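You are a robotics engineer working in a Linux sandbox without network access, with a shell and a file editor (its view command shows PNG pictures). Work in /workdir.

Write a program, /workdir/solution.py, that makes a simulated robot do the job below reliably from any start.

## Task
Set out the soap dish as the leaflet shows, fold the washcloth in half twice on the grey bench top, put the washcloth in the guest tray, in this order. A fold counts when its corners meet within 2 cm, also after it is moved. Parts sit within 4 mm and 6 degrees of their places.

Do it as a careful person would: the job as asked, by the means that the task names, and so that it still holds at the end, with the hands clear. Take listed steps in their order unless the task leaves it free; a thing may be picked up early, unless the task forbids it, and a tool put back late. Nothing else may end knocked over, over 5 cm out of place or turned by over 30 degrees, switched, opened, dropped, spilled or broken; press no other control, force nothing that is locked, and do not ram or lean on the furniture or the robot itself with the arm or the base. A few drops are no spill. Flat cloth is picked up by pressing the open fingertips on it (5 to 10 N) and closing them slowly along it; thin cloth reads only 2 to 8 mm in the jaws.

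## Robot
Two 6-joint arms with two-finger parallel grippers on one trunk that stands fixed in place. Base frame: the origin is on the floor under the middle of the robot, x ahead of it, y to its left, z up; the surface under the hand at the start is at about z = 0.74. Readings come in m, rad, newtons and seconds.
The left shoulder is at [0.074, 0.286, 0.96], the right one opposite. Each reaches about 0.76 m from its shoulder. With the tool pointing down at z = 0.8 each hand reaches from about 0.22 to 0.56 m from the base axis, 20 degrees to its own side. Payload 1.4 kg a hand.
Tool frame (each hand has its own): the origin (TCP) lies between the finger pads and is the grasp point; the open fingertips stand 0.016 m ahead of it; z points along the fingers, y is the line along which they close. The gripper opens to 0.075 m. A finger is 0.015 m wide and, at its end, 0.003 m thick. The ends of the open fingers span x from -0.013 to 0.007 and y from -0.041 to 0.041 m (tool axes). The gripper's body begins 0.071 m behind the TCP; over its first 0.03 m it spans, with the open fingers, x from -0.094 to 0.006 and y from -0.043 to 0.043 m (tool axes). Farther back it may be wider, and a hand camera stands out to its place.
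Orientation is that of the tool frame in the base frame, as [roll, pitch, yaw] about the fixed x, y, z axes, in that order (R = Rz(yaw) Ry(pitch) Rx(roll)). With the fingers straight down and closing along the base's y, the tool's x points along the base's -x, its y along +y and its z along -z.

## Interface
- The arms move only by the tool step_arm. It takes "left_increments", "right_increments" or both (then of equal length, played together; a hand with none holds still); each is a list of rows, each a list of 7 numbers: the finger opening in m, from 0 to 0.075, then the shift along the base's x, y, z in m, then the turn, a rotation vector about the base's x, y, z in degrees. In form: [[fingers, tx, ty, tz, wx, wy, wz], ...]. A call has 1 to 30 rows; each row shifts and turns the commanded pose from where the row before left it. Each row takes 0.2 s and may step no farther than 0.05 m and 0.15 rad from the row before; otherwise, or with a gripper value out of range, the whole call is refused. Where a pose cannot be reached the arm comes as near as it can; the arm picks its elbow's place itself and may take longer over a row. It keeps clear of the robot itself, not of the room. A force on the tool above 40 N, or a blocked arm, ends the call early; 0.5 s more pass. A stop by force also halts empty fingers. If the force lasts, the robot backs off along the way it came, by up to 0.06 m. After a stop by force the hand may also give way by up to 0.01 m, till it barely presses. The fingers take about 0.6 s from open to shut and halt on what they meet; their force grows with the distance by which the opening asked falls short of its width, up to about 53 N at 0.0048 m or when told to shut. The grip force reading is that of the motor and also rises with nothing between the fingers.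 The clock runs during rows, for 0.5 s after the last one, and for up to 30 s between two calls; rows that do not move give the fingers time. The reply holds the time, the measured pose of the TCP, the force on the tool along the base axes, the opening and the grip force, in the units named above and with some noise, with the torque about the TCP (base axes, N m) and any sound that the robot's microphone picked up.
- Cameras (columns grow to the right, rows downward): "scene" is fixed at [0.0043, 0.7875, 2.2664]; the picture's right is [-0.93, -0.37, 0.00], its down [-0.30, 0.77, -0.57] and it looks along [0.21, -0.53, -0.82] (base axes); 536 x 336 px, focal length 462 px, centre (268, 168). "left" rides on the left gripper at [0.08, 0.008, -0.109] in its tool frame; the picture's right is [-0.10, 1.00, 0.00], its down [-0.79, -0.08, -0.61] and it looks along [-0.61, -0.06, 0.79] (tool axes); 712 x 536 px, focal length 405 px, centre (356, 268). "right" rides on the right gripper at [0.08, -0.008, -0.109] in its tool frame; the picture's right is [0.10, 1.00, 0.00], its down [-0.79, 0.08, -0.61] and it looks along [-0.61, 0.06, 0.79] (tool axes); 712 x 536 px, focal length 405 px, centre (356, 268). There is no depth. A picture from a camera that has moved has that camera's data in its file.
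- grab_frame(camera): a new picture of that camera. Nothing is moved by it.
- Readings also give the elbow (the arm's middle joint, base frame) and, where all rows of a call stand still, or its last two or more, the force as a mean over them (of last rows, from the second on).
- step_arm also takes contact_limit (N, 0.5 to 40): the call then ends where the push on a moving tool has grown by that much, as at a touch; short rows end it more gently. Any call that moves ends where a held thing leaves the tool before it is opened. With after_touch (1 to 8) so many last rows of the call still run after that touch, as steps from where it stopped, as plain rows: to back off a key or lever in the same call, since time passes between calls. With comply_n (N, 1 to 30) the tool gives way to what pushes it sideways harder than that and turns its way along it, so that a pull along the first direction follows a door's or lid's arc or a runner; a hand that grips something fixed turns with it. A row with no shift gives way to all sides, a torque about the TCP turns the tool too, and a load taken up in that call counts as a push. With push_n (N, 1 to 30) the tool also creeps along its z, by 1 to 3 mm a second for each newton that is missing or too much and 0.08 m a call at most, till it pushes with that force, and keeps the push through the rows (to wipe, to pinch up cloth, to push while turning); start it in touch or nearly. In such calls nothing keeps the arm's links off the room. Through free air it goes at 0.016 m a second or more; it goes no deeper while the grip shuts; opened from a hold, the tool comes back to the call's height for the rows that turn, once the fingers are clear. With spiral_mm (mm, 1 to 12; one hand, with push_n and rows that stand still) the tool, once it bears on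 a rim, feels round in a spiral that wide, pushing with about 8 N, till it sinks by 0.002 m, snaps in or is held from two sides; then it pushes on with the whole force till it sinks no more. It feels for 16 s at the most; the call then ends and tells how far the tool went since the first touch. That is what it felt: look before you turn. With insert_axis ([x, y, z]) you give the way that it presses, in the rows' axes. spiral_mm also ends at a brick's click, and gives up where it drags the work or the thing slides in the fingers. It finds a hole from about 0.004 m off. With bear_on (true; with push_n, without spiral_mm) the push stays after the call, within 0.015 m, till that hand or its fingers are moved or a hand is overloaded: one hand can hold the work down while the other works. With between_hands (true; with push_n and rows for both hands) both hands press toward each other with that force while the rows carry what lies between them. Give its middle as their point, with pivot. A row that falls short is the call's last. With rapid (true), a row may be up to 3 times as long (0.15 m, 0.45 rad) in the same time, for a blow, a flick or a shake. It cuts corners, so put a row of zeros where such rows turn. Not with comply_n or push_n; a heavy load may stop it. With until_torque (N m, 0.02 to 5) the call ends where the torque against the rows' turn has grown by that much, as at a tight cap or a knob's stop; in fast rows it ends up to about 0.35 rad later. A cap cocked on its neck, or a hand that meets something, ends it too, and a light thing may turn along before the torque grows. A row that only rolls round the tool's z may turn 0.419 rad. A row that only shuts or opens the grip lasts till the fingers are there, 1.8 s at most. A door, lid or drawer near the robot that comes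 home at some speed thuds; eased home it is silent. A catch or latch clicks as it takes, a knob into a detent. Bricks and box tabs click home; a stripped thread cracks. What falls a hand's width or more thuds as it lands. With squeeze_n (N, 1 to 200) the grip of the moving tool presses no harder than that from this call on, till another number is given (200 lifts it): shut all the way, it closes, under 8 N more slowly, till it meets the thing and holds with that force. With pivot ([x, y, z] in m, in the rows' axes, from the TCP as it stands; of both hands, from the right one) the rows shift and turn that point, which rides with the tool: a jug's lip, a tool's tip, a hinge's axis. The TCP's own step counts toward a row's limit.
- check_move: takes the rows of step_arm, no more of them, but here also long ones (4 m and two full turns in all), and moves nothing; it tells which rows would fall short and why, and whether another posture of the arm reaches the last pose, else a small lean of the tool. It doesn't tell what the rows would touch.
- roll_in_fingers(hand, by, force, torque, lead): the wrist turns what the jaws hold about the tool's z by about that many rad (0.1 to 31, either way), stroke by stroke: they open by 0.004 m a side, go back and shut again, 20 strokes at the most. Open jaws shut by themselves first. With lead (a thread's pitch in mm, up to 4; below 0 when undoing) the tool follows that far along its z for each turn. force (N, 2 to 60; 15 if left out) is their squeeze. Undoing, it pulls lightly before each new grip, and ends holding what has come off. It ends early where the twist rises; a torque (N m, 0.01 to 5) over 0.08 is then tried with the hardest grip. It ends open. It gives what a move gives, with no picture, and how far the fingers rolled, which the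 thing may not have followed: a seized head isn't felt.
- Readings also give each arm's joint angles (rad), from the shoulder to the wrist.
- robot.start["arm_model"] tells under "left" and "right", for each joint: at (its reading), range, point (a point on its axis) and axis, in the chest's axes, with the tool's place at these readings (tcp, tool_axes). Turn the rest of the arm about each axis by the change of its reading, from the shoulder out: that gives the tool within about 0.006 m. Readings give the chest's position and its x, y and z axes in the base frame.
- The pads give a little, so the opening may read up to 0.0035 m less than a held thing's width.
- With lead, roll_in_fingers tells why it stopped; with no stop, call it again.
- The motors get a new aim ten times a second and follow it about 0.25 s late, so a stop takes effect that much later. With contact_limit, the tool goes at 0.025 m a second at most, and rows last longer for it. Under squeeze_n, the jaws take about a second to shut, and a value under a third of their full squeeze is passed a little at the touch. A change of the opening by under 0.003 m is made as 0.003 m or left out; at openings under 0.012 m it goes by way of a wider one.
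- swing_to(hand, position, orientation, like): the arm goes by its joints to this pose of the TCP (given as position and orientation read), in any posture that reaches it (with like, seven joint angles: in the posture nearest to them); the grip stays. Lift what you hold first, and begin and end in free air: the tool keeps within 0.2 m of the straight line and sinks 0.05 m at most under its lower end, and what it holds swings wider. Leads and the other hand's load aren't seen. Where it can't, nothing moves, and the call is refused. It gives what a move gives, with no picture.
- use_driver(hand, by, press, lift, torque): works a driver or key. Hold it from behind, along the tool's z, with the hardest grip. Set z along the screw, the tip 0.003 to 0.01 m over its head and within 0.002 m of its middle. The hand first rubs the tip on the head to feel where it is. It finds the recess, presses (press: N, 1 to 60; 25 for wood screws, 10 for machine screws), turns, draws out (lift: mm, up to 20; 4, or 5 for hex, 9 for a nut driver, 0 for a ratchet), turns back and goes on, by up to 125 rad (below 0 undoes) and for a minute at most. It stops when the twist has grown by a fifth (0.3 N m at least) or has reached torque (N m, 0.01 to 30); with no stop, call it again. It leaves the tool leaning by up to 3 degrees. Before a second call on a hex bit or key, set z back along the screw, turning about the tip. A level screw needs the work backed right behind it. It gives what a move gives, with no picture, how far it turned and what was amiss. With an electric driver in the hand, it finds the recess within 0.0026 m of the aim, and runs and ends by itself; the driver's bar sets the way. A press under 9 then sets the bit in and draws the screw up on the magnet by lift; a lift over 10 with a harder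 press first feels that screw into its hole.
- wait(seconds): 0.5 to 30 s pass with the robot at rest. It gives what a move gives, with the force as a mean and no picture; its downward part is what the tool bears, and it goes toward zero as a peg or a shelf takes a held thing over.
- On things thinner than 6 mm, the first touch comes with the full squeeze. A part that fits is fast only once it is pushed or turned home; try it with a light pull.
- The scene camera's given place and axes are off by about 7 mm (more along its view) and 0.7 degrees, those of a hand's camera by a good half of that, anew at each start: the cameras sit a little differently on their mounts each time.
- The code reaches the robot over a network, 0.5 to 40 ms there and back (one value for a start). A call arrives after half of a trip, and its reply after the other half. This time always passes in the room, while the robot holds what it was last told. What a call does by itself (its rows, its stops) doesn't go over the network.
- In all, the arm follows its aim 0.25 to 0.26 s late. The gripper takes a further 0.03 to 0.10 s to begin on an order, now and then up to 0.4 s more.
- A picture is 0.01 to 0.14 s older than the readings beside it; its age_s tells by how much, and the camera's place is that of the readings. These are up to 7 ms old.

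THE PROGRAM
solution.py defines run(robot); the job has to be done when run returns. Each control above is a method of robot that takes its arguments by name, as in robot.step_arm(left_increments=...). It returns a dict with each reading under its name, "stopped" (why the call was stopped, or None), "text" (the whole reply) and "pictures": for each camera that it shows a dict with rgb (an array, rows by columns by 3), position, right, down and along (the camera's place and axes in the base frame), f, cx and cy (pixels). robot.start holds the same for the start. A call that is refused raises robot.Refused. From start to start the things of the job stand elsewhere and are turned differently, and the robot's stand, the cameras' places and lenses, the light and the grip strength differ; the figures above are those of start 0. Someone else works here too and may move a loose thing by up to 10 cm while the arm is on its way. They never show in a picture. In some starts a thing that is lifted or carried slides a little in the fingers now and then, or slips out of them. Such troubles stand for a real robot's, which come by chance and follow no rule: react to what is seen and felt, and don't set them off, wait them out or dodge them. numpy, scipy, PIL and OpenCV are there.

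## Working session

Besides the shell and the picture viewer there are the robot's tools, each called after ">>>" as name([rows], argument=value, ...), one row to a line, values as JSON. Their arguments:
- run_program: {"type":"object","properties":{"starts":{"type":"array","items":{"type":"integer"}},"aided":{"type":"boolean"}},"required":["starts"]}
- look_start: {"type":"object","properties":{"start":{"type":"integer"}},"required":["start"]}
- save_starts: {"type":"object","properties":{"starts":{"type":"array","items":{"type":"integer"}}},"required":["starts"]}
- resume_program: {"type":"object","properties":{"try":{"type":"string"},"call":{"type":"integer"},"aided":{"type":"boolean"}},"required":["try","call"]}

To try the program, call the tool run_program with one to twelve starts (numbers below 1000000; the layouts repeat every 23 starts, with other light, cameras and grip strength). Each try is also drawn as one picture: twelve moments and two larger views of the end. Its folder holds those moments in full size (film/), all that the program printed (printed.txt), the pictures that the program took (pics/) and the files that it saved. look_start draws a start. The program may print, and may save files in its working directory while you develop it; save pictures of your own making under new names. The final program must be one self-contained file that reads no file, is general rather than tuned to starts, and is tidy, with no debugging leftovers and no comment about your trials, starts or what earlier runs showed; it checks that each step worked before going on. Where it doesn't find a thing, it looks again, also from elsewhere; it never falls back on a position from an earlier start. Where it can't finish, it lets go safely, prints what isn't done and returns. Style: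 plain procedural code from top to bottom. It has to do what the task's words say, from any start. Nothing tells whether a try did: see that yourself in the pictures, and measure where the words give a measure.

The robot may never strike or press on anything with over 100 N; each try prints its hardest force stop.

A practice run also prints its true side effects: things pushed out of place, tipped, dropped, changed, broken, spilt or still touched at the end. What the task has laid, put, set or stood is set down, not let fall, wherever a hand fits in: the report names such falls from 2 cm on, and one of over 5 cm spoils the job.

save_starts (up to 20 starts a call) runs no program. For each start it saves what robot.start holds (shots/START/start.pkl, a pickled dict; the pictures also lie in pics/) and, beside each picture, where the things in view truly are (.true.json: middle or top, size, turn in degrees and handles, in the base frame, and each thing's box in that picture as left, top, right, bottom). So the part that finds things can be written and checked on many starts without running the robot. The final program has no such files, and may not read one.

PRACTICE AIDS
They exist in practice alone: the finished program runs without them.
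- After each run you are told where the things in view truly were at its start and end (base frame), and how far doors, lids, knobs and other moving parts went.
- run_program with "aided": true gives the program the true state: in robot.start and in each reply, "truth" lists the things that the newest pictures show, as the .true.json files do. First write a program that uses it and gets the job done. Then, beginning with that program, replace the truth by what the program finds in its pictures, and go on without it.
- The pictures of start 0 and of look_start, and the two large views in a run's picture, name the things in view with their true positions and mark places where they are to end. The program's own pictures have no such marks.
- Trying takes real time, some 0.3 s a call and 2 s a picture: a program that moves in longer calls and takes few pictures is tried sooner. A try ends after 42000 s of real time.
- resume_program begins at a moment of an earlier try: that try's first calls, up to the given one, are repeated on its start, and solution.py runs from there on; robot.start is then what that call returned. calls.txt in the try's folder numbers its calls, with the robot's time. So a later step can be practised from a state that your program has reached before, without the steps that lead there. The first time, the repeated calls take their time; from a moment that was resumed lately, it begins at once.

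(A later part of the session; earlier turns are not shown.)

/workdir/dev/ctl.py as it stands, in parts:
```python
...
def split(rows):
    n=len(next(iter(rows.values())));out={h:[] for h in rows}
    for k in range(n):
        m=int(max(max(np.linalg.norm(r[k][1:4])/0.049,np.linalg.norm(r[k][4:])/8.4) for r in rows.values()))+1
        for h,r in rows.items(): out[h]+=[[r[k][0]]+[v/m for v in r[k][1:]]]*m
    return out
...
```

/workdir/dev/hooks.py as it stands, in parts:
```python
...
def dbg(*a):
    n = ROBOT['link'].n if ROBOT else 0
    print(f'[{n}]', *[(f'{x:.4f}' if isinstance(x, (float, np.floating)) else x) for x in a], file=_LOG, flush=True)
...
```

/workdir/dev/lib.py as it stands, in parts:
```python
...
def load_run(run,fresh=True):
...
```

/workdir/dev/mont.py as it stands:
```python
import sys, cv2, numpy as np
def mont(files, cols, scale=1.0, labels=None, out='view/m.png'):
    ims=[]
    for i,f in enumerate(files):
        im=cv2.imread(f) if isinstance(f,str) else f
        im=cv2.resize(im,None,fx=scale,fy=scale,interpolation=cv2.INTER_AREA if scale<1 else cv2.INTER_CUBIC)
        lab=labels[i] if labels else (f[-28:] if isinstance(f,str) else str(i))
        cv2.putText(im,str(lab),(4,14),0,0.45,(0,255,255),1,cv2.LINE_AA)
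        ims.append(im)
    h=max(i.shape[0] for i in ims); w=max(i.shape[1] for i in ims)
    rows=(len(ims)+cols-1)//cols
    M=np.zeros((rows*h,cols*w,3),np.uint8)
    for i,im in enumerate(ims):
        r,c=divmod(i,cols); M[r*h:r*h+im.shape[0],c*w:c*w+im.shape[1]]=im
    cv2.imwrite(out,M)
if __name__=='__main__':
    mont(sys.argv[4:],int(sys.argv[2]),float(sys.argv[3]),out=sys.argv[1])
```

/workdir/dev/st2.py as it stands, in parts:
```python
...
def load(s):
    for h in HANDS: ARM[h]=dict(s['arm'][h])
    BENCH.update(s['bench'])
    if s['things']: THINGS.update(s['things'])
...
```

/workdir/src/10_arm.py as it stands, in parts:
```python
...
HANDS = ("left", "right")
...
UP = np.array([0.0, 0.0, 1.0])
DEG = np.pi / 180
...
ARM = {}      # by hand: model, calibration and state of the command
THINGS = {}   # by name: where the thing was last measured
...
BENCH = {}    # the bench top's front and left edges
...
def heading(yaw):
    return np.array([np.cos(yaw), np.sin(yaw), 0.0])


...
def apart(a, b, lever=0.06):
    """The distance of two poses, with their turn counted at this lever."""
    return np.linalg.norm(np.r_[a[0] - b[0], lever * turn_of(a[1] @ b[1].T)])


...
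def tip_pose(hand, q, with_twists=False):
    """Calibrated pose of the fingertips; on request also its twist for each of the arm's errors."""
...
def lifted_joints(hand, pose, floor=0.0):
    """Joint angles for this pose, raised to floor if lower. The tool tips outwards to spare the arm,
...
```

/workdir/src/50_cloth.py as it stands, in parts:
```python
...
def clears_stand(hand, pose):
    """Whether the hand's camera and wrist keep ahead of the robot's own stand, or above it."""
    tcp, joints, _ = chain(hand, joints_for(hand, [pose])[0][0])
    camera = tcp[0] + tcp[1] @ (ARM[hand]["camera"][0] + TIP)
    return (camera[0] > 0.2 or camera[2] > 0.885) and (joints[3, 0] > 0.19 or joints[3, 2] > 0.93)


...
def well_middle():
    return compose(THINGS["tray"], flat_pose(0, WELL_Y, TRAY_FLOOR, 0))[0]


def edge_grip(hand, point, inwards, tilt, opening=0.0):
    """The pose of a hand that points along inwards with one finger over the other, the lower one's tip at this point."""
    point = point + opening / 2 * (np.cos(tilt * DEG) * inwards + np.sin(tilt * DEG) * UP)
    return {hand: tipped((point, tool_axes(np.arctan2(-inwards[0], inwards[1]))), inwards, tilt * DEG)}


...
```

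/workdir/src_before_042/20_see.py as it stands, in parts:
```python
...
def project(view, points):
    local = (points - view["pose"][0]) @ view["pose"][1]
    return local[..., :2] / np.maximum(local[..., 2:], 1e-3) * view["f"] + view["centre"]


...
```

```bash
cd /workdir; cat dev/pick.py; cat dev/lib.py; cat dev/e14.py | head -60; ls runs/042_start92/pics | sed -n '95,150p' | tr '\n' ' '; grep -n "restored\|CORNERS" runs/040_start47/dbg.txt | head -12
```

```text
from lib import *
# usage: pick.py cols scale run:n run:n ...   (n = call number, nearest at or before)
ims=[];lab=[]
for a in sys.argv[3:]:
    run,n=a.split(':'); d=f'/workdir/runs/{run}'
    vs=pickle.load(open(d+'/views.pkl','rb'))[1]
    files=[f for f in sorted(glob.glob(d+'/pics/*.png'),key=lambda f:int(os.path.basename(f).split('_')[0])) if not os.path.basename(f).startswith('000')]
    for m in n.split(','):
        i=max(i for i,v in enumerate(vs) if v['n']<=int(m))
        ims.append(np.clip(cv2.imread(files[i])*1.2,0,255).astype(np.uint8));lab.append(f"{run} {vs[i]['n']} {vs[i]['camera']}")
mont(ims,int(sys.argv[1]),float(sys.argv[2]),lab,'/workdir/view/m.png')
import glob,pickle,sys,json,os
for _f in sorted(glob.glob('/workdir/src/*.py')): exec(compile(open(_f).read(),_f,'exec'))
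np.set_printoptions(precision=4,suppress=True,linewidth=200)
from mont import mont
class Fake:
    def __init__(s,st): s.start=st
def shot(s): return pickle.load(open(f'/workdir/shots/{s}/start.pkl','rb'))
NAMES={'tray':'guest tray','dish':'soap dish','rest':'slatted soap rest','soap':'soap bar'}
def truth_poses(things):
    o={}
    for n,m in NAMES.items():
        for t in things:
            if t['name']==m and 'centre' in t: o[n]=flat_pose(*t['centre'][:2],t['foot_top_z'][0],t['yaw']*DEG)
    return o
def layout(s):
    T=json.load(open(f'/workdir/shots/{s%23}/pics/000_scene.true.json'))['things'];return truth_poses(T),T
def overlay(view,items,im=None,zoom=1):
    im=cv2.resize(view['rgb'][...,::-1],None,fx=zoom,fy=zoom,interpolation=cv2.INTER_CUBIC) if im is None else im
    for name,pose,col in items:
        P,_,_=visible_edges(view,name,pose,{})
        for u in (project(view,P)+0.5)*zoom-0.5: cv2.circle(im,(int(round(u[0])),int(round(u[1]))),0 if zoom<2 else 1,col,-1)
    return im
def dbg(*a): print(*[(f'{x:.4f}' if isinstance(x,(float,np.floating)) else x) for x in a])
def checkpoint(n): pass
def ps(p): return f'({p[0][0]:.4f} {p[0][1]:.4f} {p[0][2]:.4f} | {yaw_of(p[1])/DEG:.1f})'
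def load_run(run,fresh=True):
    d=f'/workdir/runs/{run}'
    arm,vs=pickle.load(open(d+'/views.pkl','rb'))
    ARM.clear();ARM.update(arm);THINGS.clear();MARKS.clear();SIGHTS.clear()
    files=[f for f in sorted(glob.glob(d+'/pics/*.png'),key=lambda f:int(os.path.basename(f).split('_')[0])) if not os.path.basename(f).startswith('000')]
    out=[]
    for v,f in zip(vs,files):
        assert f.endswith(v['camera']+'.png'),(f,v['camera'])
        rgb=cv2.imread(f)[...,::-1].copy()
        w=dict(v,rgb=rgb,file=f,log=np.log(cv2.GaussianBlur(rgb.astype(np.float32),(0,0),0.8)+6))
        w['true']=truth_poses(list(v['truth'].values()))
        if v['camera'] in HANDS:
            h=v['camera']; ARM[h]['error']=v['error'][h]; ARM[h]['camera']=v['mount'][h]; refresh(w)
        else: w['blind']=np.zeros(rgb.shape[:2],bool)
        out.append(w)
    return out
def use(v):
    for h in HANDS: ARM[h]['error']=v['error'][h]; ARM[h]['camera']=v['mount'][h]; ARM[h]['q']=v['qs'][h]; ARM[h]['width']=v['widths'][h]
    BENCH.update(v.get('bench',{}))
def true_lie(n): return ''
def run(robot):
    restore(robot, '/workdir/runs/032_start47/state_quarter.pkl')
    box = pickle.load(open('/workdir/dev/box47.pkl', 'rb')); v = variant(); print('variant', v)
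    corner_log('start', box)
    park('right')
    lb = box_in(close_view('left', box), box, EDGE_LEVEL[2])
    start = prop_up(lb); look('left'); corner_log('lifted', box)
    if ARM['left']['width'] < 0.003: return
    bite_corner(box, start, 0.062)
    if ARM['right']['width'] < 0.003: return
    carry_corner(box, 0.058)
206_right.json 206_right.png 212_right.json 212_right.png 216_right.json 216_right.png 227_right.json 227_right.png 230_right.json 230_right.png 233_right.json 233_right.png 236_right.json 236_right.png 239_right.json 239_right.png 245_right.json 245_right.png 248_right.json 248_right.png 254_left.json 254_left.png 265_scene.json 265_scene.png 269_right.json 269_right.png 273_right.json 273_right.png 277_right.json 277_right.png 285_right.json 285_right.png 292_right.json 292_right.png 296_right.json 296_right.png 302_right.json 302_right.png 305_right.json 305_right.png 310_right.json 310_right.png 314_right.json 314_right.png 320_right.json 320_right.png 327_right.json 327_right.png 334_right.json 334_right.png 339_right.json 339_right.png 342_right.json 342_right.png 348_right.json 348_right.png 1:[452] CORNERS start x [-4, 1, 1, 3] y [-4, 2, -6, 8] z [3, 8, 17, 25] xy 14 moved [0. 0.] top 33 w 0.0 0.0
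5:[468] CORNERS lifted x [-2, 2, 1, 0] y [-5, 2, -5, 8] z [3, 7, 20, 24] xy 14 moved [-5. -4.] top 97 w 0.0082 0.0
7:[476] CORNERS in x [-6, 2, 3, 0] y [1, 0, -7, 6] z [7, 9, 24, 28] xy 13 moved [0. 5.] top 99 w 0.0082 0.0702
8:[482] CORNERS shut x [-1, 4, 0, -3] y [-3, -1, -4, 8] z [22, 27, 39, 40] xy 12 moved [-7.  8.] top 40 w 0.0082 0.0086
9:[485] CORNERS left off x [-1, 4, 0, -3] y [-3, -1, -5, 8] z [22, 27, 39, 40] xy 13 moved [-7.  8.] top 40 w 0.0402 0.0086
10:[488] CORNERS hanging x [-1, 6, -2, -3] y [-8, -2, 1, 10] z [198, 202, 212, 204] xy 19 moved [-6. 73.] top 212 w 0.0402 0.0086
11:[493] CORNERS laid x [4, 7, -5, -6] y [-6, -3, -1, 11] z [57, 65, 72, 67] xy 20 moved [ 125. -402.] top 72 w 0.0402 0.0086
12:[496] CORNERS released x [3, 4, -5, -3] y [-3, -4, -3, 11] z [8, 23, 24, 30] xy 17 moved [ 134. -429.] top 36 w 0.0402 0.0296
```

```bash
cd /workdir; cat src/20_see.py | sed -n 1,140p
```

```text
# ------------------------------------------------------------------ pictures

# Convex pieces of the finger on the tool's +y side (y from its pad), in the tool frame.
FINGER_CUTS = [(0.016, 0.0065, -0.008, 0.003), (-0.013, 0.006, -0.029, 0.007),
               (-0.052, 0.006, -0.058, 0.024), (-0.071, 0.004, -0.060, 0.025)]
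APEX = np.array([0.0062, 0.0388, 0.0150])   # the corner of an open fingertip that the camera sees on top


def project(view, points):
    local = (points - view["pose"][0]) @ view["pose"][1]
    return local[..., :2] / np.maximum(local[..., 2:], 1e-3) * view["f"] + view["centre"]


def on_plane(view, pixels, z):
    rays = np.c_[(pixels - view["centre"]) / view["f"], np.ones(len(pixels))] @ view["pose"][1].T
    return view["pose"][0] + rays * ((z - view["pose"][0][2]) / np.minimum(rays[:, 2:], -1e-3))


def sample(image, pixels):
    """Interpolated values of an image at pixels given as an array of rows by columns by 2."""
    pixels = pixels.astype(np.float32)
    return cv2.remap(image, pixels[..., 0], pixels[..., 1], cv2.INTER_LINEAR, borderMode=cv2.BORDER_REPLICATE)


def gripper_mask(view, hand, width):
    """Where the hand's own gripper hides the view."""
    mask = np.zeros(view["rgb"].shape[:2], np.uint8)
    pieces = [[(x, y, z) for x in (0.004, -0.06) for y in (-0.062, 0.062) for z in (-0.062, -0.085)]]
    for side in (-1, 1):
        cuts = [[(x, side * (width / 2 + y), z) for x in (near, far) for y in (0, thick)]
                for z, near, far, thick in FINGER_CUTS]
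        pieces += [a + b for a, b in zip(cuts, cuts[1:])]
    for piece in pieces:
        pixels = project(view | {"pose": ARM[hand]["camera"]}, np.array(piece) - TIP)
        cv2.fillConvexPoly(mask, cv2.convexHull(pixels.round().astype(np.int32)), 1)
    return cv2.dilate(mask, np.ones((9, 9), np.uint8)) > 0


def make_view(picture, camera):
    rgb = np.asarray(picture["rgb"])
    view = {"camera": camera, "rgb": rgb, "f": picture["f"], "centre": np.array([picture["cx"], picture["cy"]]) - 0.5,
            "log": np.log(cv2.GaussianBlur(rgb.astype(np.float32), (0, 0), 0.8) + 6)}
    if camera in HANDS:
        view.update(q=ARM[camera]["q"], width=ARM[camera]["width"])
        return refresh(view)
    return view | {"pose": camera_pose(picture), "blind": np.zeros(rgb.shape[:2], bool)}


def refresh(view):
    """Works out a hand camera's place with the present calibration."""
    hand = view["camera"]
    view["hand"] = tip_pose(hand, view["q"])
    view["pose"] = compose(view["hand"], ARM[hand]["camera"])
    view["blind"] = gripper_mask(view, hand, view["width"])
    return view


def look(camera):
    return make_view(ROBOT["link"].grab_frame(camera=camera)["pictures"][camera], camera)


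def shade(view, weights):
    return view["log"] @ np.array(weights, np.float32)


def fingertip_pixel(view, guess):
    """The top of the dark fingertip near this pixel, if it stands out from what is behind it."""
    left, top = int(guess[0]) - 40, int(guess[1]) - 40
    patch = cv2.GaussianBlur(view["rgb"].max(2).astype(np.float32), (0, 0), 0.7)[top:top + 100, left:left + 80]
    patch = cv2.resize(patch, None, fx=4, fy=4)
    dark, light = np.percentile(patch[-60:], 15), np.median(patch[:200])
    mask = cv2.morphologyEx((patch < dark + 0.45 * (light - dark)).astype(np.uint8), cv2.MORPH_OPEN, np.ones((9, 9)))
    labels = cv2.connectedComponents(mask)[1]
    if light < 1.6 * dark + 5 or not labels[-1].any():
        return None
    rows, columns = np.nonzero(labels == np.bincount(labels[-1][labels[-1] > 0]).argmax())
    cap = columns[rows < rows.min() + 10]
    if rows.min() < 8 or np.ptp(cap) > 50:
        return None
    return np.array([left + (cap.mean() + 0.5) / 4 - 0.5, top + rows.min() / 4 - 0.5])


def calibrate_camera(hand, views):
    """Finds how the camera sits on the gripper from where it sees the open fingertips."""
    mount, corners = ARM[hand]["camera"], APEX * [[1, -1, 1], [1, 1, 1]] - TIP
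    typical = {"rgb": np.median([view["rgb"] for view in views], axis=0)}
    seen = []
    for guess in project(views[0] | {"pose": mount}, corners):
        found = [p for p in (fingertip_pixel(view, guess) for view in views + [typical]) if p is not None]
        if not found:
            return False
        seen.append(np.median(found, axis=0))

    def moved(x):
        return mount[0] + x[:3], mount[1] @ yaw_matrix(x[3])

    change = least_squares(lambda x: (project(views[0] | {"pose": moved(x)}, corners) - seen).ravel(),
                           np.zeros(4), x_scale=0.01).x
    if np.linalg.norm(change[:3]) > 0.02 or abs(change[3]) > 2 * DEG:
        return False
    ARM[hand]["camera"] = moved(change)
    return True


# ------------------------------------------------------------------ shapes of the things

# Weights of log red, green and blue that are high on a material.
WOODY, BRIGHT, WHITE = (1, 0, -1), (1 / 3, 1 / 3, 1 / 3), (0, 0.3, 0.7)
BROWN, PINK, GREEN = (1, -0.7, -0.45), (1, -2, 1), (-1, 1.5, -0.5)
BROWN_ON_WOOD = (1.15, -1.95, 0.95)
TRAY_FLOOR, DECK, POCKET_Y, WELL_Y, WELL = 0.005, 0.013, 0.100, -0.039, 0.194
X, Y, Z = np.eye(3)


def edge_points(a, b, faces, weights, radius=0.0, crease=False):
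    """Points along an edge between two faces. A crease shows from every side, others only as an outline."""
    a, b = np.array(a, float), np.array(b, float)
    count = max(2, round(np.linalg.norm(b - a) / 0.004))
    return [(a + (b - a) * (i + 0.5) / count - radius * (faces[0] + faces[1]), unit(b - a), *faces,
             weights, radius, crease) for i in range(count)]


def ring_points(half, y, z, level, facing, weights, radius=0.0, trim=0.0, crease=False):
    """The four edges of a level rectangle; facing is 1 for a block and -1 for a hole."""
    points = []
    for s in (-1, 1):
        points += edge_points((s * half[0], y - half[1] + trim, z), (s * half[0], y + half[1] - trim, z),
                              (level, facing * s * X), weights, radius, crease)
        points += edge_points((trim - half[0], y + s * half[1], z), (half[0] - trim, y + s * half[1], z),
                              (level, facing * s * Y), weights, radius, crease)
    return points


def block_points(size, weights, radius, corner):
    half = np.array(size[:2]) / 2
    points = ring_points(half, 0, size[2], Z, 1, weights, radius, corner)
    points += ring_points(half, 0, 0, -Z, 1, weights, radius, corner)
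    for sx, sy in ((1, 1), (1, -1), (-1, 1), (-1, -1)):
```

```bash
cd /workdir; cat > dev/crop.py <<'E'
from lib import *
# usage: crop.py cols zoom half run:n,n ...  crops round the true open corner, contrast stretched
ims=[];lab=[]
zoom=float(sys.argv[2]);half=int(sys.argv[3])
for a in sys.argv[4:]:
    run,n=a.split(':'); vs=load_run(run)
    for m in n.split(','):
        c=[v for v in vs if v['n']<=int(m) and v['camera']!='scene']; v=c[-1]
        C=np.array(v['truth']['washcloth']['own_corners']); u=project(v,C); c0=u.mean(0).astype(int)
        pad=cv2.copyMakeBorder(v['rgb'][...,::-1],400,400,400,400,cv2.BORDER_CONSTANT)
        im=pad[c0[1]+400-half:c0[1]+400+half,c0[0]+400-half:c0[0]+400+half]
        im=cv2.resize(im,None,fx=zoom,fy=zoom,interpolation=cv2.INTER_CUBIC)
        im=np.clip(im*1.4,0,255).astype(np.uint8)
        for p in (u-c0+half+0.5)*zoom: cv2.circle(im,tuple(p.round().astype(int).tolist()),2,(0,0,255),-1)
        ims.append(im);lab.append(f"{run} {v['n']} {v['camera']}")
mont(ims,int(sys.argv[1]),1.0,lab,'/workdir/view/m.png')
E
grep -n "box near\|BOX tray" runs/042_start92/dbg.txt runs/042_start105/dbg.txt runs/042_start114/dbg.txt | cut -c1-110 | head -40
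```

```text
runs/042_start92/dbg.txt:268:[383] box near (0.4067 0.0573 0.7400 | 2.6) size [276. 277.] stray 9 gaps [43. 72
runs/042_start92/dbg.txt:269:[386] box near (0.4032 0.0607 0.7400 | 0.3) size [281. 286.] stray 8 gaps [ 9.  6
runs/042_start92/dbg.txt:284:[428] box near (0.4012 0.0497 0.7400 | 1.0) size [140. 283.] stray 3 gaps [1. 3. 
runs/042_start92/dbg.txt:287:[440] box near (0.4049 0.1863 0.7400 | -0.7) size [140. 283.] stray 4 gaps [1. 3.
runs/042_start92/dbg.txt:308:[489] box near (0.4050 0.0873 0.7400 | -6.8) size [147. 141.] stray 5 gaps [11.  
runs/042_start92/dbg.txt:309:[493] box near (0.4024 0.0884 0.7400 | -8.2) size [145. 139.] stray 5 gaps [0. 2.
runs/042_start92/dbg.txt:326:[542] BOX tray (0.4647 -0.3136 0.7400 | 40.1) size [140. 131.] stray 12 gaps [10.
runs/042_start92/dbg.txt:364:[630] box near (0.4214 0.0519 0.7400 | -6.0) size [276. 277.] stray 3 gaps [66. 6
runs/042_start92/dbg.txt:365:[633] box near (0.4195 0.0563 0.7400 | -3.8) size [279. 284.] stray 3 gaps [ 4.  
runs/042_start92/dbg.txt:380:[675] box near (0.4025 0.0488 0.7400 | 1.3) size [140. 283.] stray 3 gaps [1. 1. 
runs/042_start92/dbg.txt:383:[684] box near (0.4059 0.1864 0.7400 | -0.1) size [140. 284.] stray 3 gaps [1. 1.
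runs/042_start105/dbg.txt:283:[367] box near (0.4085 0.0250 0.7400 | 0.0) size [279. 279.] stray 7 gaps [54. 6
runs/042_start105/dbg.txt:284:[370] box near (0.4087 0.0308 0.7400 | -2.1) size [280. 285.] stray 7 gaps [ 8. 
runs/042_start105/dbg.txt:299:[411] box near (0.4051 0.0153 0.7400 | -2.4) size [139. 284.] stray 6 gaps [3. 3
runs/042_start105/dbg.txt:302:[421] box near (0.4034 0.1365 0.7400 | -1.6) size [139. 284.] stray 7 gaps [3. 3
runs/042_start105/dbg.txt:322:[476] box near (0.4116 0.0335 0.7400 | -9.3) size [148. 144.] stray 4 gaps [3. 3
runs/042_start105/dbg.txt:323:[480] box near (0.4094 0.0337 0.7400 | -8.9) size [145. 143.] stray 4 gaps [3. 3
runs/042_start105/dbg.txt:340:[523] BOX tray (0.3865 -0.3267 0.7400 | -34.3) size [142. 154.] stray 5 gaps [28
runs/042_start114/dbg.txt:394:[492] box near (0.3982 0.0737 0.7400 | -3.3) size [283. 287.] stray 7 gaps [58. 
runs/042_start114/dbg.txt:395:[496] box near (0.4002 0.0837 0.7400 | -5.6) size [282. 288.] stray 2 gaps [ 1. 
runs/042_start114/dbg.txt:410:[538] box near (0.4063 0.0770 0.7400 | -1.3) size [141. 284.] stray 4 gaps [4. 6
runs/042_start114/dbg.txt:413:[549] box near (0.4053 0.2898 0.7400 | -0.8) size [142. 283.] stray 5 gaps [3. 5
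runs/042_start114/dbg.txt:433:[608] box near (0.4185 0.1885 0.7400 | -5.7) size [150. 147.] stray 6 gaps [ 2. 
runs/042_start114/dbg.txt:434:[612] box near (0.4119 0.1861 0.7400 | -7.8) size [141. 140.] stray 5 gaps [0. 1
runs/042_start114/dbg.txt:451:[659] BOX tray (0.5670 -0.2024 0.7400 | 6.5) size [143. 129.] stray 9 gaps [ 7. 
```

```bash
cd /workdir/dev; python3 crop.py 4 2.5 70 042_start92:489,493,538,542 042_start105:476,480,519,523 042_start114:608,612,655,659
```

```text
(no output)
```

View /workdir/view/m.png

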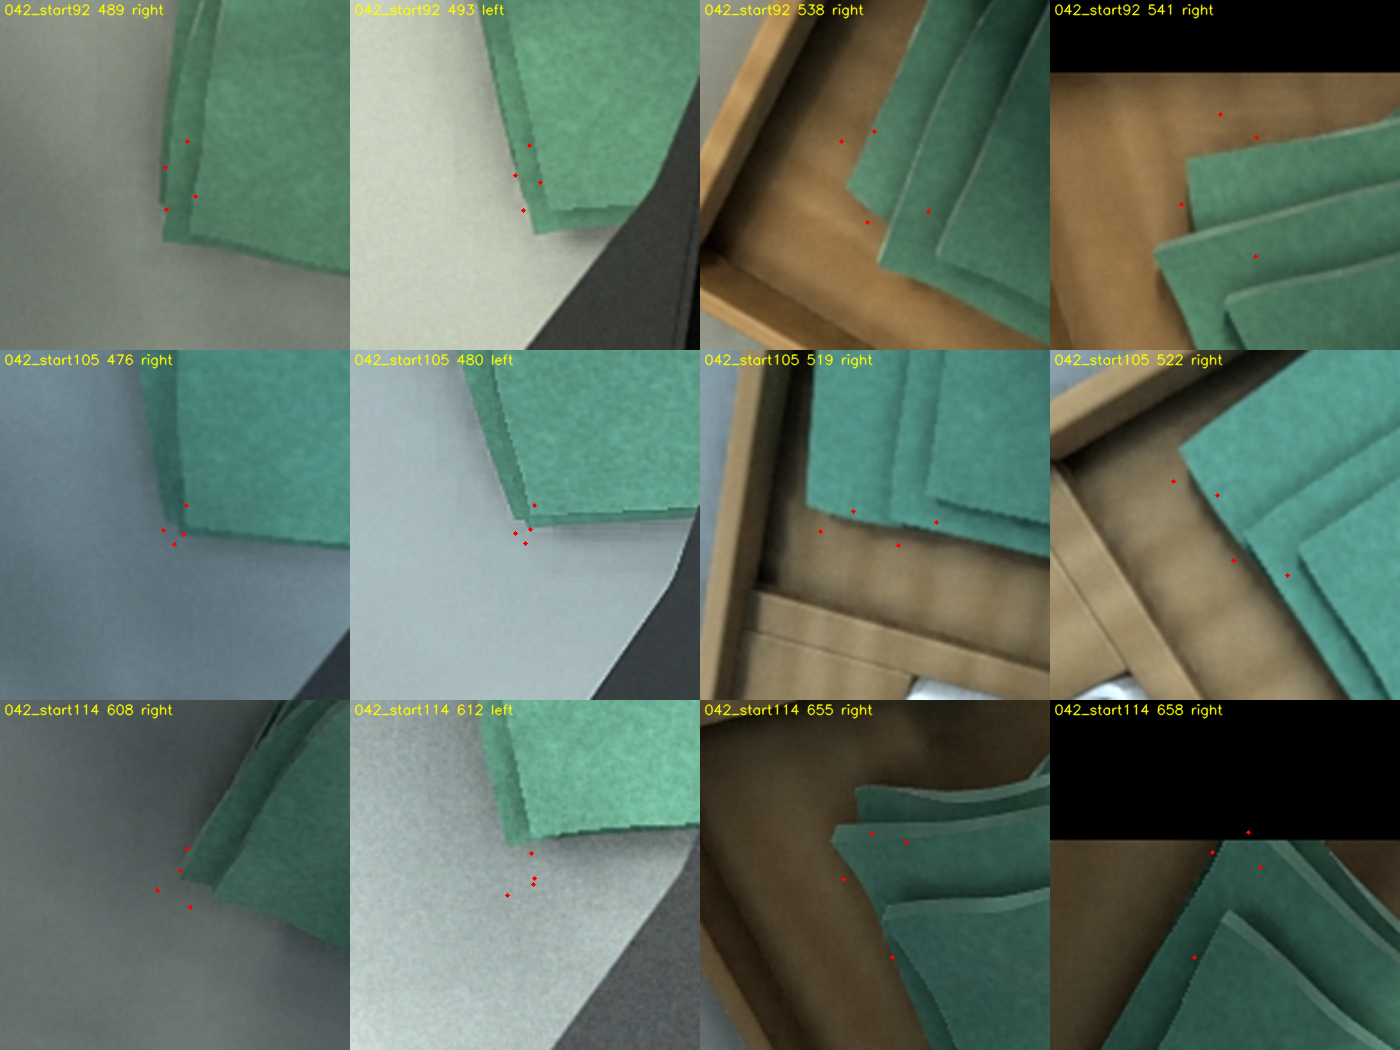

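```bash
cd /workdir; grep -ln "def carry_corner" dev/*.py; grep -A32 "def carry_corner" $(grep -ln "def carry_corner" dev/*.py | tail -1); grep -n "CORNERS" runs/039_start47/dbg.txt | cut -c1-140; sed -n 1,200p runs/040_start47/calls.txt | tail -22 | cut -c1-200
```

```text
dev/x15.py
def carry_corner(box, off=0.04, tilt=62, end=45):
    ex, ey = box['pose'][1][:, 0], box['pose'][1][:, 1]
    start = hand_pose("right")[0]
    glide([held_at(start + 0.045 * UP + 0.005 * ey, ey, tilt), held_at(np.r_[(start + 0.05 * ey)[:2], BENCH_Z + 0.19], ey, 10)], 0.014)
    look('right'); corner_log('hanging', box)
    well, way = way_in(); middle = well + (0.068 - off) * np.cross(UP, way)
    glide([held_at(middle - 0.09 * way + 0.185 * UP, -way, 10)], 0.016, rest=3); look('right')
    path = ((-0.07, 0.135, 12), (-0.025, 0.095, 25), (0.015, 0.055, end), (0.052, 0.022, end))
    glide([held_at(middle + along * way + up * UP, -way, t) for along, up, t in path], 0.011)
    tb = {'pose': (well, yaw_matrix(yaw_of(np.c_[way, way, way]) + 90 * DEG))}
    look('right'); corner_log('laid', tb)
    release(['right'], 0.03); corner_log('released', tb)
    ARM['right']['grip'] = 0.0; go_look("right", well, 0.28, 0, -15 * DEG, above=16 * DEG)
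1:[452] CORNERS start x [-4, 1, 1, 3] y [-4, 2, -6, 8] z [3, 8, 17, 25] xy 14 moved [0. 0.] top 33 w 0.0 0.0
5:[469] CORNERS lifted x [-3, 1, 2, 0] y [-5, 1, -5, 9] z [3, 7, 20, 25] xy 15 moved [-13. -10.] top 98 w 0.0078 0.0
7:[477] CORNERS in x [-9, 2, 6, 2] y [13, -1, -13, 1] z [5, 12, 30, 36] xy 30 moved [-9. 13.] top 99 w 0.0078 0.0698
8:[483] CORNERS shut x [-7, 4, 3, 0] y [6, -2, -8, 4] z [21, 26, 34, 30] xy 17 moved [-10.  15.] top 40 w 0.0078 0.0085
9:[486] CORNERS left off x [-7, 4, 4, 0] y [6, -2, -7, 3] z [21, 26, 33, 30] xy 17 moved [-11.  15.] top 39 w 0.0398 0.0085
10:[492] CORNERS hanging x [-7, 4, 3, 0] y [1, -3, -2, 5] z [183, 193, 201, 190] xy 11 moved [-9. 72.] top 204 w 0.0398 0.0083
11:[496] CORNERS laid x [-1, 4, -3, -1] y [3, -3, -4, 5] z [41, 54, 61, 51] xy 9 moved [ 121. -392.] top 61 w 0.0398 0.0083
12:[499] CORNERS released x [0, 2, -3, 0] y [1, -5, -6, 9] z [14, 18, 31, 42] xy 15 moved [ 116. -418.] top 48 w 0.0398 0.0302
179 315.8 s grab_frame
180 317.3 s step_arm
181 318.2 s step_arm
182 319.2 s step_arm
183 322.2 s step_arm
184 323.7 s step_arm
185 324.4 s step_arm
186 324.5 s grab_frame
187 329.6 s step_arm
188 330.3 s step_arm
189 330.3 s grab_frame
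190 332.2 s step_arm
191 334.6 s step_arm
192 336.5 s step_arm
193 343.2 s step_arm
194 344.1 s step_arm
195 348.4 s step_arm
196 349.2 s step_arm
197 349.2 s grab_frame
198 350.7 s step_arm
199 351.4 s step_arm
200 351.4 s grab_frame
```

```bash
cd /workdir; for s in 92 105 114; do grep -n "ways\|CORNERS laid" runs/042_start$s/dbg.txt | head -2 | cut -c1-100; done; awk '$1>=527 && $1<=537' runs/042_start92/force.txt | cut -c1-160; awk '$1>=509 && $1<=518' runs/042_start105/force.txt | cut -c1-160; python3 - <<'E'
import json,glob
for s in range(23):
    T=json.load(open(f'/workdir/shots/{s}/pics/000_scene.true.json'))['things']
    t=[t for t in T if t['name']=='guest tray' and 'centre' in t][0]
    print(s,[round(x,3) for x in t['centre'][:2]],t['yaw'],end=' | ')
E
```

```text
321:[528] ways [8, 16, 84, 1] tray yaw -57
322:[533] CORNERS laid x [-8,3,13,-8] y [-7,-8,6,9] z [39,48,51,51] xy 25 top 55 w 0.0396 0.0083
335:[510] ways [0, 4, 44, 9] tray yaw -130
336:[514] CORNERS laid x [3,8,2,-13] y [-6,-8,5,9] z [36,49,46,48] xy 27 top 60 w 0.0397 0.0084
446:[645] ways [69, 7, 23, 29] tray yaw 94
447:[650] CORNERS laid x [-10,-2,11,1] y [4,-5,-4,5] z [34,35,53,52] xy 23 top 59 w 0.0401 0.0087
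529 892.0 ('r', [4.0, -0.0, 2.0], [-0.08, 0.78, 0.84, 1.33, 1.43, 0.94], 0.0083)
530 892.7 ('r', [5.0, -0.0, 2.0], [-0.08, 0.78, 0.84, 1.33, 1.43, 0.94], 0.0083)
531 898.3 ('r', [-0.0, 0.0, 2.0], [-0.47, 0.57, 2.24, -0.09, 0.92, 0.75], 0.0083)
534 899.7 ('r', [-0.0, 1.0, 1.0], [-0.47, 0.57, 2.24, -0.1, 0.9, 0.75], 0.0302)
535 901.6 ('r', [1.0, 2.0, -2.0], [-0.6, 0.31, 2.26, 0.19, 0.83, 0.6], 0.0302)
536 906.4 ('r', [-6.0, 0.0, -2.0], [-0.11, 0.8, 1.06, 1.41, 1.49, 0.38], 0.0)
537 907.1 ('r', [-6.0, -0.0, -1.0], [-0.11, 0.8, 1.06, 1.41, 1.49, 0.38], 0.0)
511 894.8 ('r', [-6.0, 1.0, -3.0], [-0.02, 0.58, 1.16, 1.26, 1.44, 0.52], 0.0084)
512 900.3 ('r', [0.0, 1.0, 2.0], [-0.56, 0.6, 2.12, 0.28, 0.85, 0.08], 0.0084)
515 901.8 ('r', [-0.0, 0.0, 2.0], [-0.56, 0.6, 2.12, 0.28, 0.82, 0.08], 0.0304)
516 903.7 ('r', [1.0, 1.0, -3.0], [-0.71, 0.46, 2.03, 0.65, 0.8, -0.12], 0.0304)
517 907.7 ('r', [-4.0, 1.0, -1.0], [-0.14, 0.79, 1.1, 1.46, 1.47, 0.18], 0.0)
518 908.5 ('r', [-4.0, 0.0, -1.0], [-0.14, 0.79, 1.1, 1.46, 1.47, 0.18], 0.0)
0 [0.485, -0.297] -57.0 | 1 [0.504, -0.363] 90.0 | 2 [0.524, -0.28] -116.0 | 3 [0.457, -0.316] -164.0 | 4 [0.5, -0.292] 78.0 | 5 [0.485, -0.169] 78.0 | 6 [0.505, -0.268] -175.0 | 7 [0.396, -0.222] 85.0 | 8 [0.404, -0.291] 91.0 | 9 [0.472, -0.184] -30.0 | 10 [0.515, -0.319] 75.0 | 11 [0.533, -0.338] -3.0 | 12 [0.47, -0.227] -13.0 | 13 [0.446, -0.351] -129.0 | 14 [0.504, -0.275] 107.0 | 15 [0.509, -0.336] 106.0 | 16 [0.402, -0.207] 176.0 | 17 [0.492, -0.37] -91.0 | 18 [0.538, -0.297] 148.0 | 19 [0.446, -0.273] -77.0 | 20 [0.46, -0.26] 97.0 | 21 [0.487, -0.231] -13.0 | 22 [0.526, -0.193] 94.0 | 
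```

```bash
cd /workdir; cat > dev/f5.py <<'E'
import re,sys,glob,ast,numpy as np
np.set_printoptions(linewidth=200)
for d in sorted(glob.glob(f'/workdir/runs/{sys.argv[1]}_start*')):
    L=open(d+'/dbg.txt').read().split('\n'); print('==',d.split('/')[-1])
    order=None; rows=[]
    for l in L:
        m=re.match(r'\[(\d+)\] CLOTH (look 1|gripped|short|down|look 2) (\[\[.*?\]\])',l)
        if m: rows.append((m[1],m[2],np.array(ast.literal_eval(m[3]))))
        m=re.match(r'\[(\d+)\] (edge ahead|overhang) (\S+)(.*)',l)
        if m: rows.append((m[1],m[2],f"{float(m[3])*1000:.0f} {m[4][:40] if m[2][0]=='e' else ''}"))
        if 'CHECKPOINT quarter' in l: break
    q=[r for r in rows if r[1]=='look 2']
    if not q: continue
    order=np.argsort(q[-1][2][:,2])
    out=''
    for n,t,c in rows:
        if isinstance(c,str): out+=f' {t[:4]} {c.split(" ")[0]}'+(f" tip{float(c.split('[')[1].split()[1])*1000:.0f}" if '[' in c else '')+';'; continue
        c=c[order]
        if t=='look 1': out+=f" H R{(c[1]-c[0])[:2].tolist()} L{(c[2]-c[3])[:2].tolist()};"
        elif t=='gripped': out+=f" G L{(c[2]-c[3])[:2].tolist()};"
        else: out+=f" {t[:2]} y0={c[0,1]} {(c[1:,1]-c[0,1]).tolist()} x{(c[1:,0]-c[0,0]).tolist()};"
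    print(out.replace(', ',','))
E
python3 dev/f5.py 042
```

```text
== 042_start101
 H R[2,1] L[-1,0]; over -101; over 25; over 23; G L[-1,-2]; sh y0=139 [0,3,6] x[2,3,3]; edge 19 tip161; sh y0=130 [1,4,7] x[1,2,2]; edge 18 tip152; sh y0=125 [0,3,7] x[1,3,3]; edge 18 tip147; do y0=119 [0,4,7] x[1,3,3]; lo y0=116 [0,-1,5] x[2,4,6];
== 042_start104
 H R[7,1] L[9,1]; over -106; over 24; G L[9,0]; sh y0=91 [0,3,12] x[7,9,2]; edge 20 tip118; sh y0=89 [0,3,12] x[6,9,2]; edge 19 tip115; sh y0=85 [0,3,12] x[7,9,2]; edge 19 tip112; do y0=78 [0,5,13] x[7,11,3]; lo y0=78 [0,3,10] x[7,12,6];
== 042_start105
 H R[6,-5] L[6,-5]; over -101; over 20; G L[9,-4]; sh y0=-6 [-5,10,17] x[6,0,-10]; edge 23 tip18; sh y0=-17 [-6,11,17] x[6,0,-10]; edge 22 tip8; sh y0=-28 [-6,12,19] x[5,-1,-11]; edge 23 tip-2; do y0=-38 [-5,14,20] x[6,-2,-11]; lo y0=-40 [-7,-2,3] x[5,4,-3];
== 042_start107
 H R[7,-2] L[7,1]; over -95; over 24; G L[9,1]; sh y0=-6 [-2,11,19] x[7,3,-6]; edge 26 tip24; sh y0=-17 [-2,13,20] x[7,1,-8]; edge 26 tip13; sh y0=-34 [-2,17,23] x[7,0,-9]; edge 27 tip-2; do y0=-49 [-3,18,24] x[7,-1,-10]; lo y0=-49 [-3,-3,10] x[7,9,5];
== 042_start109
 H R[-4,-9] L[6,-11]; over -94; over 24; G L[8,-8]; sh y0=-6 [-10,6,10] x[-4,-14,-26]; edge 25 tip13; sh y0=-11 [-10,6,11] x[-4,-17,-29]; edge 26 tip9; sh y0=-20 [-9,7,13] x[-4,-18,-30]; edge 25 tip2; do y0=-28 [-10,8,13] x[-5,-18,-31]; lo y0=-33 [-10,-3,-3] x[-5,-10,-16];
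== 042_start111
 H R[8,2] L[10,2]; over -180; over 19; G L[9,3]; sh y0=98 [3,-14,-8] x[7,0,-10]; edge 4 tip110; do y0=98 [3,-14,-8] x[7,0,-10]; lo y0=98 [2,-26,-17] x[7,-1,-8];
== 042_start114
 H R[6,0] L[9,1]; over -189; over 23; G L[8,2]; sh y0=136 [0,2,11] x[7,7,-1]; edge 19 tip164; sh y0=128 [0,3,11] x[7,7,-2]; edge 19 tip156; sh y0=119 [0,3,12] x[7,7,-2]; edge 20 tip148; do y0=110 [1,4,12] x[7,7,-1]; lo y0=109 [0,-5,5] x[6,5,1];
== 042_start90
 H R[5,1] L[3,0]; over -110; over 21; G L[3,0]; sh y0=91 [0,-4,2] x[5,3,1]; edge 15 tip110; sh y0=90 [1,-4,3] x[6,3,2]; edge 15 tip109; sh y0=89 [0,-5,2] x[6,3,1]; edge 14 tip107; do y0=89 [0,-5,2] x[6,3,1]; lo y0=85 [0,-12,-3] x[4,6,5];
== 042_start92
 H R[7,-4] L[11,1]; over -113; over 24; G L[12,1]; sh y0=43 [-4,4,12] x[7,8,-3]; edge 25 tip66; sh y0=34 [-4,5,13] x[7,7,-3]; edge 24 tip58; sh y0=25 [-4,5,13] x[7,8,-3]; edge 24 tip50; do y0=16 [-4,6,14] x[6,7,-4]; lo y0=16 [-5,-3,6] x[6,13,3];
== 042_start94
 H R[12,0] L[11,-1]; over -116; over 22; G L[10,1]; sh y0=43 [0,7,15] x[11,0,-11]; edge 22 tip60; sh y0=35 [-1,7,14] x[11,-1,-12]; edge 21 tip51; sh y0=26 [0,8,16] x[12,-1,-12]; edge 21 tip45; do y0=18 [-1,8,14] x[12,1,-11]; lo y0=18 [-1,-7,3] x[11,0,-8];
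== 042_start96
== 042_start98
 H R[-29,-10] L[-4,-13]; over -158; over 22; G L[-5,-10]; sh y0=93 [-10,3,2] x[-30,-13,-9]; edge 17 tip106; sh y0=89 [-9,4,3] x[-30,-13,-10]; edge 16 tip102; sh y0=85 [-10,3,3] x[-30,-14,-11]; edge 17 tip98; do y0=79 [-9,5,5] x[-30,-13,-11]; lo y0=72 [-10,-2,-6] x[-29,-12,-6];
```

```bash
cd /workdir; grep -A32 "^def fold_second" src_before_042/50_cloth.py; python3 dev/f5.py 041; python3 dev/f5.py 032
```

```text
def fold_second(box):
    """Takes both layers of the strip's end where it stands out over the edge, and lays it on the other end."""
    box = over_the_edge(box)
    if not box:
        return False
    corners, way = box["corners"], -box["pose"][1][:, 1]
    start, end = (corners[far] + 0.058 * unit(corners[near] - corners[far]) for far, near in ((2, 3), (1, 0)))
    radius = SIDE / 2 - 0.018
    for tilt, lean in product(np.array([55, 50, 45]) * DEG, np.array([10, 15, 20, 25]) * DEG):
        upright = tool_axes(yaw_of(box["pose"][1]), lean)
        grip = tipped((start + 0.018 * way + 0.005 * UP, upright), way, tilt)
        if in_reach("left", [grip, (grip[0] - 0.05 * way, grip[1])], 0.08):
            break
    dbg("end grip", tilt / DEG, lean / DEG)
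    ARM["left"]["grip"] = 0.07
    travel("left", (grip[0] - 0.05 * way + 0.01 * UP, grip[1]), 0.84)
    poise({"left": grip})
    shut_slowly(["left"])
    ARM["left"]["grip"] = 0.0
    dbg("end gripped", look("left") and "", cloth_log("gripped"))
    if ARM["left"]["width"] < 0.0015:
        release(["left"])
        return False
    arc = [(-0.97, 0.25, -45), (-0.5, 0.72, -15), (0, 0.85, 10), (0.5, 0.68, 30), (0.85, 0.38, 45)]
    stops = [((start + end) / 2 + radius * (along * way + height * UP), tilt) for along, height, tilt in arc]
    stops.append((end - 0.008 * way + 0.018 * UP, 50))
    glide([{"left": tipped((point, upright), -way, tilt * DEG)} for point, tilt in stops], 0.013)
    dbg("end down", look("left") and "", cloth_log("down"))
    held = holds_cloth(["left"])
    release(["left"], 0.016)
    return held


== 041_start70
 H R[-1,-5] L[6,-4]; over -98; over 23; G L[9,-2]; do y0=-1 [-5,-7,2] x[-2,-14,-22]; lo y0=-11 [-4,-20,-8] x[-1,-7,-12];
== 041_start72
 H R[5,2] L[4,3]; over -135; over 27; G L[5,1]; do y0=39 [2,1,13] x[6,0,-8]; lo y0=39 [2,-13,1] x[5,0,-2];
== 041_start74
 H R[2,5] L[6,-5]; over -126; over 25; G L[11,-1]; do y0=137 [5,-13,-2] x[2,2,-7]; lo y0=372 [19,26,25] x[-6,-32,-46];
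== 041_start76
 H R[1,0] L[6,1]; over -139; over 27; G L[8,3]; do y0=91 [0,-3,6] x[1,3,-2]; lo y0=85 [1,-9,2] x[1,5,1];
== 041_start77
 H R[2,275] L[1,-279]; over -146; over 23; G L[13,-270]; do y0=41 [-11,-1,42] x[-3,-1,-36]; lo y0=31 [-93,-6,-82] x[-14,-2,-8];
== 041_start79
 H R[3,0] L[-3,3]; over -134; over 27; G L[-2,2]; do y0=43 [1,-5,2] x[2,-2,0]; lo y0=35 [0,-16,-5] x[3,2,4];
== 041_start80
 H R[-52,-277] L[61,-272]; over -86; over 24; G L[58,-263]; do y0=-4 [-6,-11,6] x[-52,2,-58]; lo y0=293 [45,9,26] x[78,66,-34]; lo y0=293 [45,9,26] x[78,66,-34]; lo y0=293 [45,9,26] x[78,66,-34];
== 041_start83
 H R[-7,-4] L[0,-3]; H R[1,5] L[1,2]; over -121; over 24; G L[-14,-16]; do y0=44 [4,39,-11] x[1,-20,-1]; lo y0=378 [19,37,10] x[-10,-45,-14]; lo y0=370 [13,45,18] x[-6,-45,-19];
== 041_start85
 H R[-4,-9] L[4,-10]; over -97; over 24; G L[10,-7]; do y0=92 [-8,-5,3] x[-5,-7,-15]; lo y0=81 [-8,-7,-4] x[-5,-5,-10];
== 041_start87
 H R[1,0] L[4,1]; over -109; over 25; G L[5,1]; do y0=36 [-1,3,19] x[1,-7,-16]; lo y0=29 [-1,-3,8] x[1,-5,-9];
== 041_start89
 H R[-9,-9] L[2,-8]; over -134; over 24; G L[15,3]; do y0=51 [-7,-14,10] x[-8,-16,-32]; lo y0=47 [-7,-33,-33] x[-7,-10,-12];
== 041_start90
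== 032_start46
 H R[4,0] L[5,-1]; over -128; over 20; G L[5,3]; do y0=23 [0,15,17] x[4,5,0]; lo y0=16 [1,-2,6] x[3,5,1];
== 032_start47
 H R[5,7] L[-5,5]; over -92; over 23; G L[-4,3]; do y0=-25 [7,16,24] x[6,-1,3]; lo y0=-28 [6,-2,11] x[6,5,9];
== 032_start48
 H R[-2,-1] L[5,-3]; over -111; over 22; G L[4,3]; do y0=40 [0,8,10] x[-1,-18,-24]; lo y0=36 [0,-8,2] x[-2,-18,-21];
== 032_start50
 H R[10,-2] L[7,-3]; over -196; over 18; over 22; G L[7,1]; do y0=65 [-3,13,13] x[10,14,7]; lo y0=61 [-4,1,9] x[9,14,10];
== 032_start52
 H R[2,1] L[2,1]; over -157; over 23; G L[2,6]; do y0=77 [2,9,14] x[2,0,-2]; lo y0=75 [1,-3,7] x[2,2,1];
== 032_start55
 H R[10,-8] L[4,6]; over -97; over 42; over 17; over 43; over 15; lo y0=427 [-6,-275,-281] x[10,16,12];
== 032_start58
 H R[-1,-3] L[9,-4]; over -104; over 21; G L[9,1]; do y0=86 [-3,-5,-2] x[0,3,-5]; lo y0=78 [-3,-15,-7] x[0,4,-2];
== 032_start59
== 032_start61
 H R[1,1] L[2,-1]; over -92; over 23; G L[3,2]; do y0=-15 [2,16,20] x[1,-7,-10]; lo y0=-15 [2,-2,9] x[1,1,-3];
== 032_start63
 H R[1,5] L[-5,6]; over -86; over 24; G L[-4,3]; do y0=-24 [7,15,20] x[2,-8,-4]; lo y0=-32 [7,-4,9] x[2,-4,4];
== 032_start65
 H R[4,5] L[-8,3]; over -185; over 26; G L[-7,3]; do y0=87 [5,2,7] x[5,5,14]; lo y0=87 [5,-11,1] x[5,3,12];
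== 032_start68
 H R[2,4] L[-4,2]; over -171; over 44; over 16; over 44; over 16; lo y0=142 [4,280,277] x[2,2,5]; over 24; G L[-4,6]; do y0=137 [3,-10,-4] x[3,0,3]; lo y0=137 [3,-24,-12] x[2,-4,3];
```

```bash
cd /workdir; grep -n "short\|look 1" runs/042_start111/dbg.txt | head -4 | cut -c1-60; grep -n "CLOTH short\|CLOTH gripped\|CLOTH down" runs/042_start107/dbg.txt | head -5 | cut -c1-60;  grep -n "CLOTH gripped\|CLOTH down" runs/042_start111/dbg.txt | head -5 | cut -c1-60; cat dev/plancheck.py | head -70
```

```text
312:[468] CLOTH look 1 [[475, 171, 5], [473, -107, 8], [465,
324:[501] CLOTH short [[468, 84, 40], [475, 101, 9], [468, 9
285:[468] CLOTH gripped [[464, 272, 18], [463, 0, 7], [456, 
287:[473] CLOTH short [[456, 5, 43], [460, -8, 7], [453, -6,
289:[477] CLOTH short [[454, -4, 48], [460, -19, 7], [453, -
291:[481] CLOTH short [[454, -17, 54], [461, -36, 7], [454, 
293:[484] CLOTH down [[453, -31, 56], [461, -52, 7], [454, -
322:[496] CLOTH gripped [[479, 373, 21], [475, 103, 8], [468
326:[503] CLOTH down [[468, 84, 40], [475, 101, 9], [468, 98
from lib import *
import lib
dbg=lambda *a:None; lib.dbg=dbg
runs={}
for d in sorted(glob.glob('/workdir/runs/032_start*')+glob.glob('/workdir/runs/041_start*')):
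    if os.path.exists(d+'/state_survey.pkl'): runs[int(d.split('start')[1])%23]=d
print(sorted(runs))
for k,d in sorted(runs.items()):
    out=f'{k:2d} {d[-2:]} '
    for lim in map(float,sys.argv[1:]):
        a,t,m,s,b,n,tr=pickle.load(open(d+'/state_survey.pkl','rb'))
        ARM.update(a);THINGS.clear();THINGS.update(t);BENCH.update(b)
        for h in HANDS: ARM[h]['range'][2,0]=lim
        for name in PARTS:
            txt=''
            for step in range(5):
                p=plan_carry(name)
                if p:
                    txt+=f'{p[0][0]}{p[1]/DEG:.0f}'
                    if p[2] is None: break
                    THINGS[name]=p[2]; txt+='>'
                else:
                    p=plan_draw(name)
                    if not p: txt+='NONE'; break
                    tilt=np.arccos(-p[1][1][2,2])/DEG
                    txt+=f"D{p[0][0]}{tilt:.0f}{'b' if p[3] else ''}>"; THINGS[name]=THINGS[name][0]+p[2]-0.01*unit(p[2]),THINGS[name][1]
            THINGS[name]=seat_of(name,THINGS['tray'])
            out+=f'{txt:20s}'
        out+=' || '
    print(out,flush=True)
```

```bash
cd /workdir
cd dev; cat > ways.py <<'E'
from lib import *
runs={}
for d in sorted(glob.glob('/workdir/runs/032_start*')+glob.glob('/workdir/runs/04[12]_start*')):
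    if os.path.exists(d+'/state_survey.pkl'): runs[int(d.split('start')[1])%23]=d
for k,d in sorted(runs.items()):
    a,t,m,s,b,n,tr=pickle.load(open(d+'/state_survey.pkl','rb'))
    ARM.update(a);THINGS.clear();THINGS.update(t);BENCH.update(b)
    for h in HANDS: ARM[h]['range'][2,0]=0.69
    out=f'{k:2d} well {well_middle()[:2].round(2)} '
    for angle in np.arange(4)*np.pi/2:
        way=THINGS['tray'][1]@heading(angle); middle=well_middle()+0.009*np.cross(UP,way)
        def miss_(al,up,t):
            p=edge_grip('right',middle+al*way+up*UP,-way,t)['right']; q=lifted_joints('right',p)
            return apart(tip_pose('right',q),p)/0.06/DEG, clears_stand('right',tip_pose('right',q))
        r=[[miss_(-0.05,0.125,T),miss_(-0.02,0.08,T)] for T in (62,80)]; e=miss_(0.04,0.026,45); h=miss_(-0.07,0.2,10)
        if r[0][0][0]<25: out+=f"| {np.arctan2(way[1],way[0])/DEG:4.0f}{'S' if abs(angle-np.pi/2)<.1 else ' '} h{h[0]:2.0f} "+' '.join(f"{x[0][0]:.0f}/{x[1][0]:.0f}{'' if x[0][1] and x[1][1] else '!'}" for x in r)+f" e{e[0]:.0f}{'' if e[1] else '!'} "
    print(out)
E
python3 ways.py
```

```text
 0 well [ 0.46 -0.32] | -147  h 1 0/0 0/0 e0 
 1 well [ 0.55 -0.36] | -180S h16 0/0 0/0 e0 
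 2 well [ 0.5  -0.27] | -116  h 9 0/0 0/0 e0 |  154  h 0 0/0 0/38 e22 
 3 well [ 0.45 -0.28] | -164  h 0 0/0 0/49 e0 |  -74S h 0 19/19 99/81 e7 
 4 well [ 0.53 -0.3 ] |  167S h 7 0/0 0/44 e0 | -103  h16 1/3 13/32 e3 
 5 well [ 0.52 -0.18] |  167S h 3 0/0 0/32 e2 | -103  h16 0/0 0/0 e0 
 6 well [ 0.51 -0.23] | -176  h 7 0/0 0/22 e0 |  -86S h14 11/15 182/107 e10 
 7 well [ 0.44 -0.23] |   84  h64 12/7 75/63 e40 |  174S h 0 0/0 41/132 e0 |  -96  h 0 0/0 0/0 e0 
 8 well [ 0.45 -0.29] | -179S h 0 0/0 0/78 e0 |  -89  h 1 0/0 85/109 e0 
 9 well [ 0.45 -0.22] |  150  h 2 0/15 0/34 e74! | -120  h 0 0/0 0/0 e0 
10 well [ 0.55 -0.34] |  164S h11 0/0 0/11 e0 | -106  h21 10/12 38/56 e10 
11 well [ 0.53 -0.38] |  177  h12 0/0 0/1 e0 
12 well [ 0.47 -0.26] |   78S h65 20/15 80/71 e57 |  168  h 0 0/0 8/88 e0 | -102  h 4 0/0 0/0 e0 
13 well [ 0.41 -0.33] | -130  h 0 0/0 0/0 e0 |   50  h55 20/17 53/47 e17 |  140  h 0 0/0 46/111! e34! 
14 well [ 0.54 -0.26] | -162S h16 0/0 0/0 e0 
15 well [ 0.55 -0.32] | -164S h14 0/0 0/0 e0 
16 well [ 0.39 -0.17] |  175  h 0 0/0 82/175! e0 |  -95S h 0 0/0 0/0 e0 |   85  h60 8/6 47/40 e14 
17 well [ 0.44 -0.37] |  -91  h 0 10/11 119/88 e4 |  179  h 0 0/0 13/75 e0 
18 well [ 0.55 -0.27] |  148  h 6 0/0 0/0 e39 | -122S h21 0/0 0/0 e0 
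19 well [ 0.41 -0.28] |  -77  h 0 11/11 115/79 e0 | -167  h 0 0/0 28/93 e0 
20 well [ 0.5  -0.26] | -173S h 6 0/0 0/17 e0 |  -83  h12 18/21 137/119 e14 
21 well [ 0.48 -0.27] |   77S h61 17/15 84/75 e53 |  167  h 0 0/0 0/71 e0 | -103  h 7 0/0 0/0 e0 
22 well [ 0.55 -0.19] | -176S h16 0/0 0/0 e0 |  -86  h26 23/26 187/89 e19 
```

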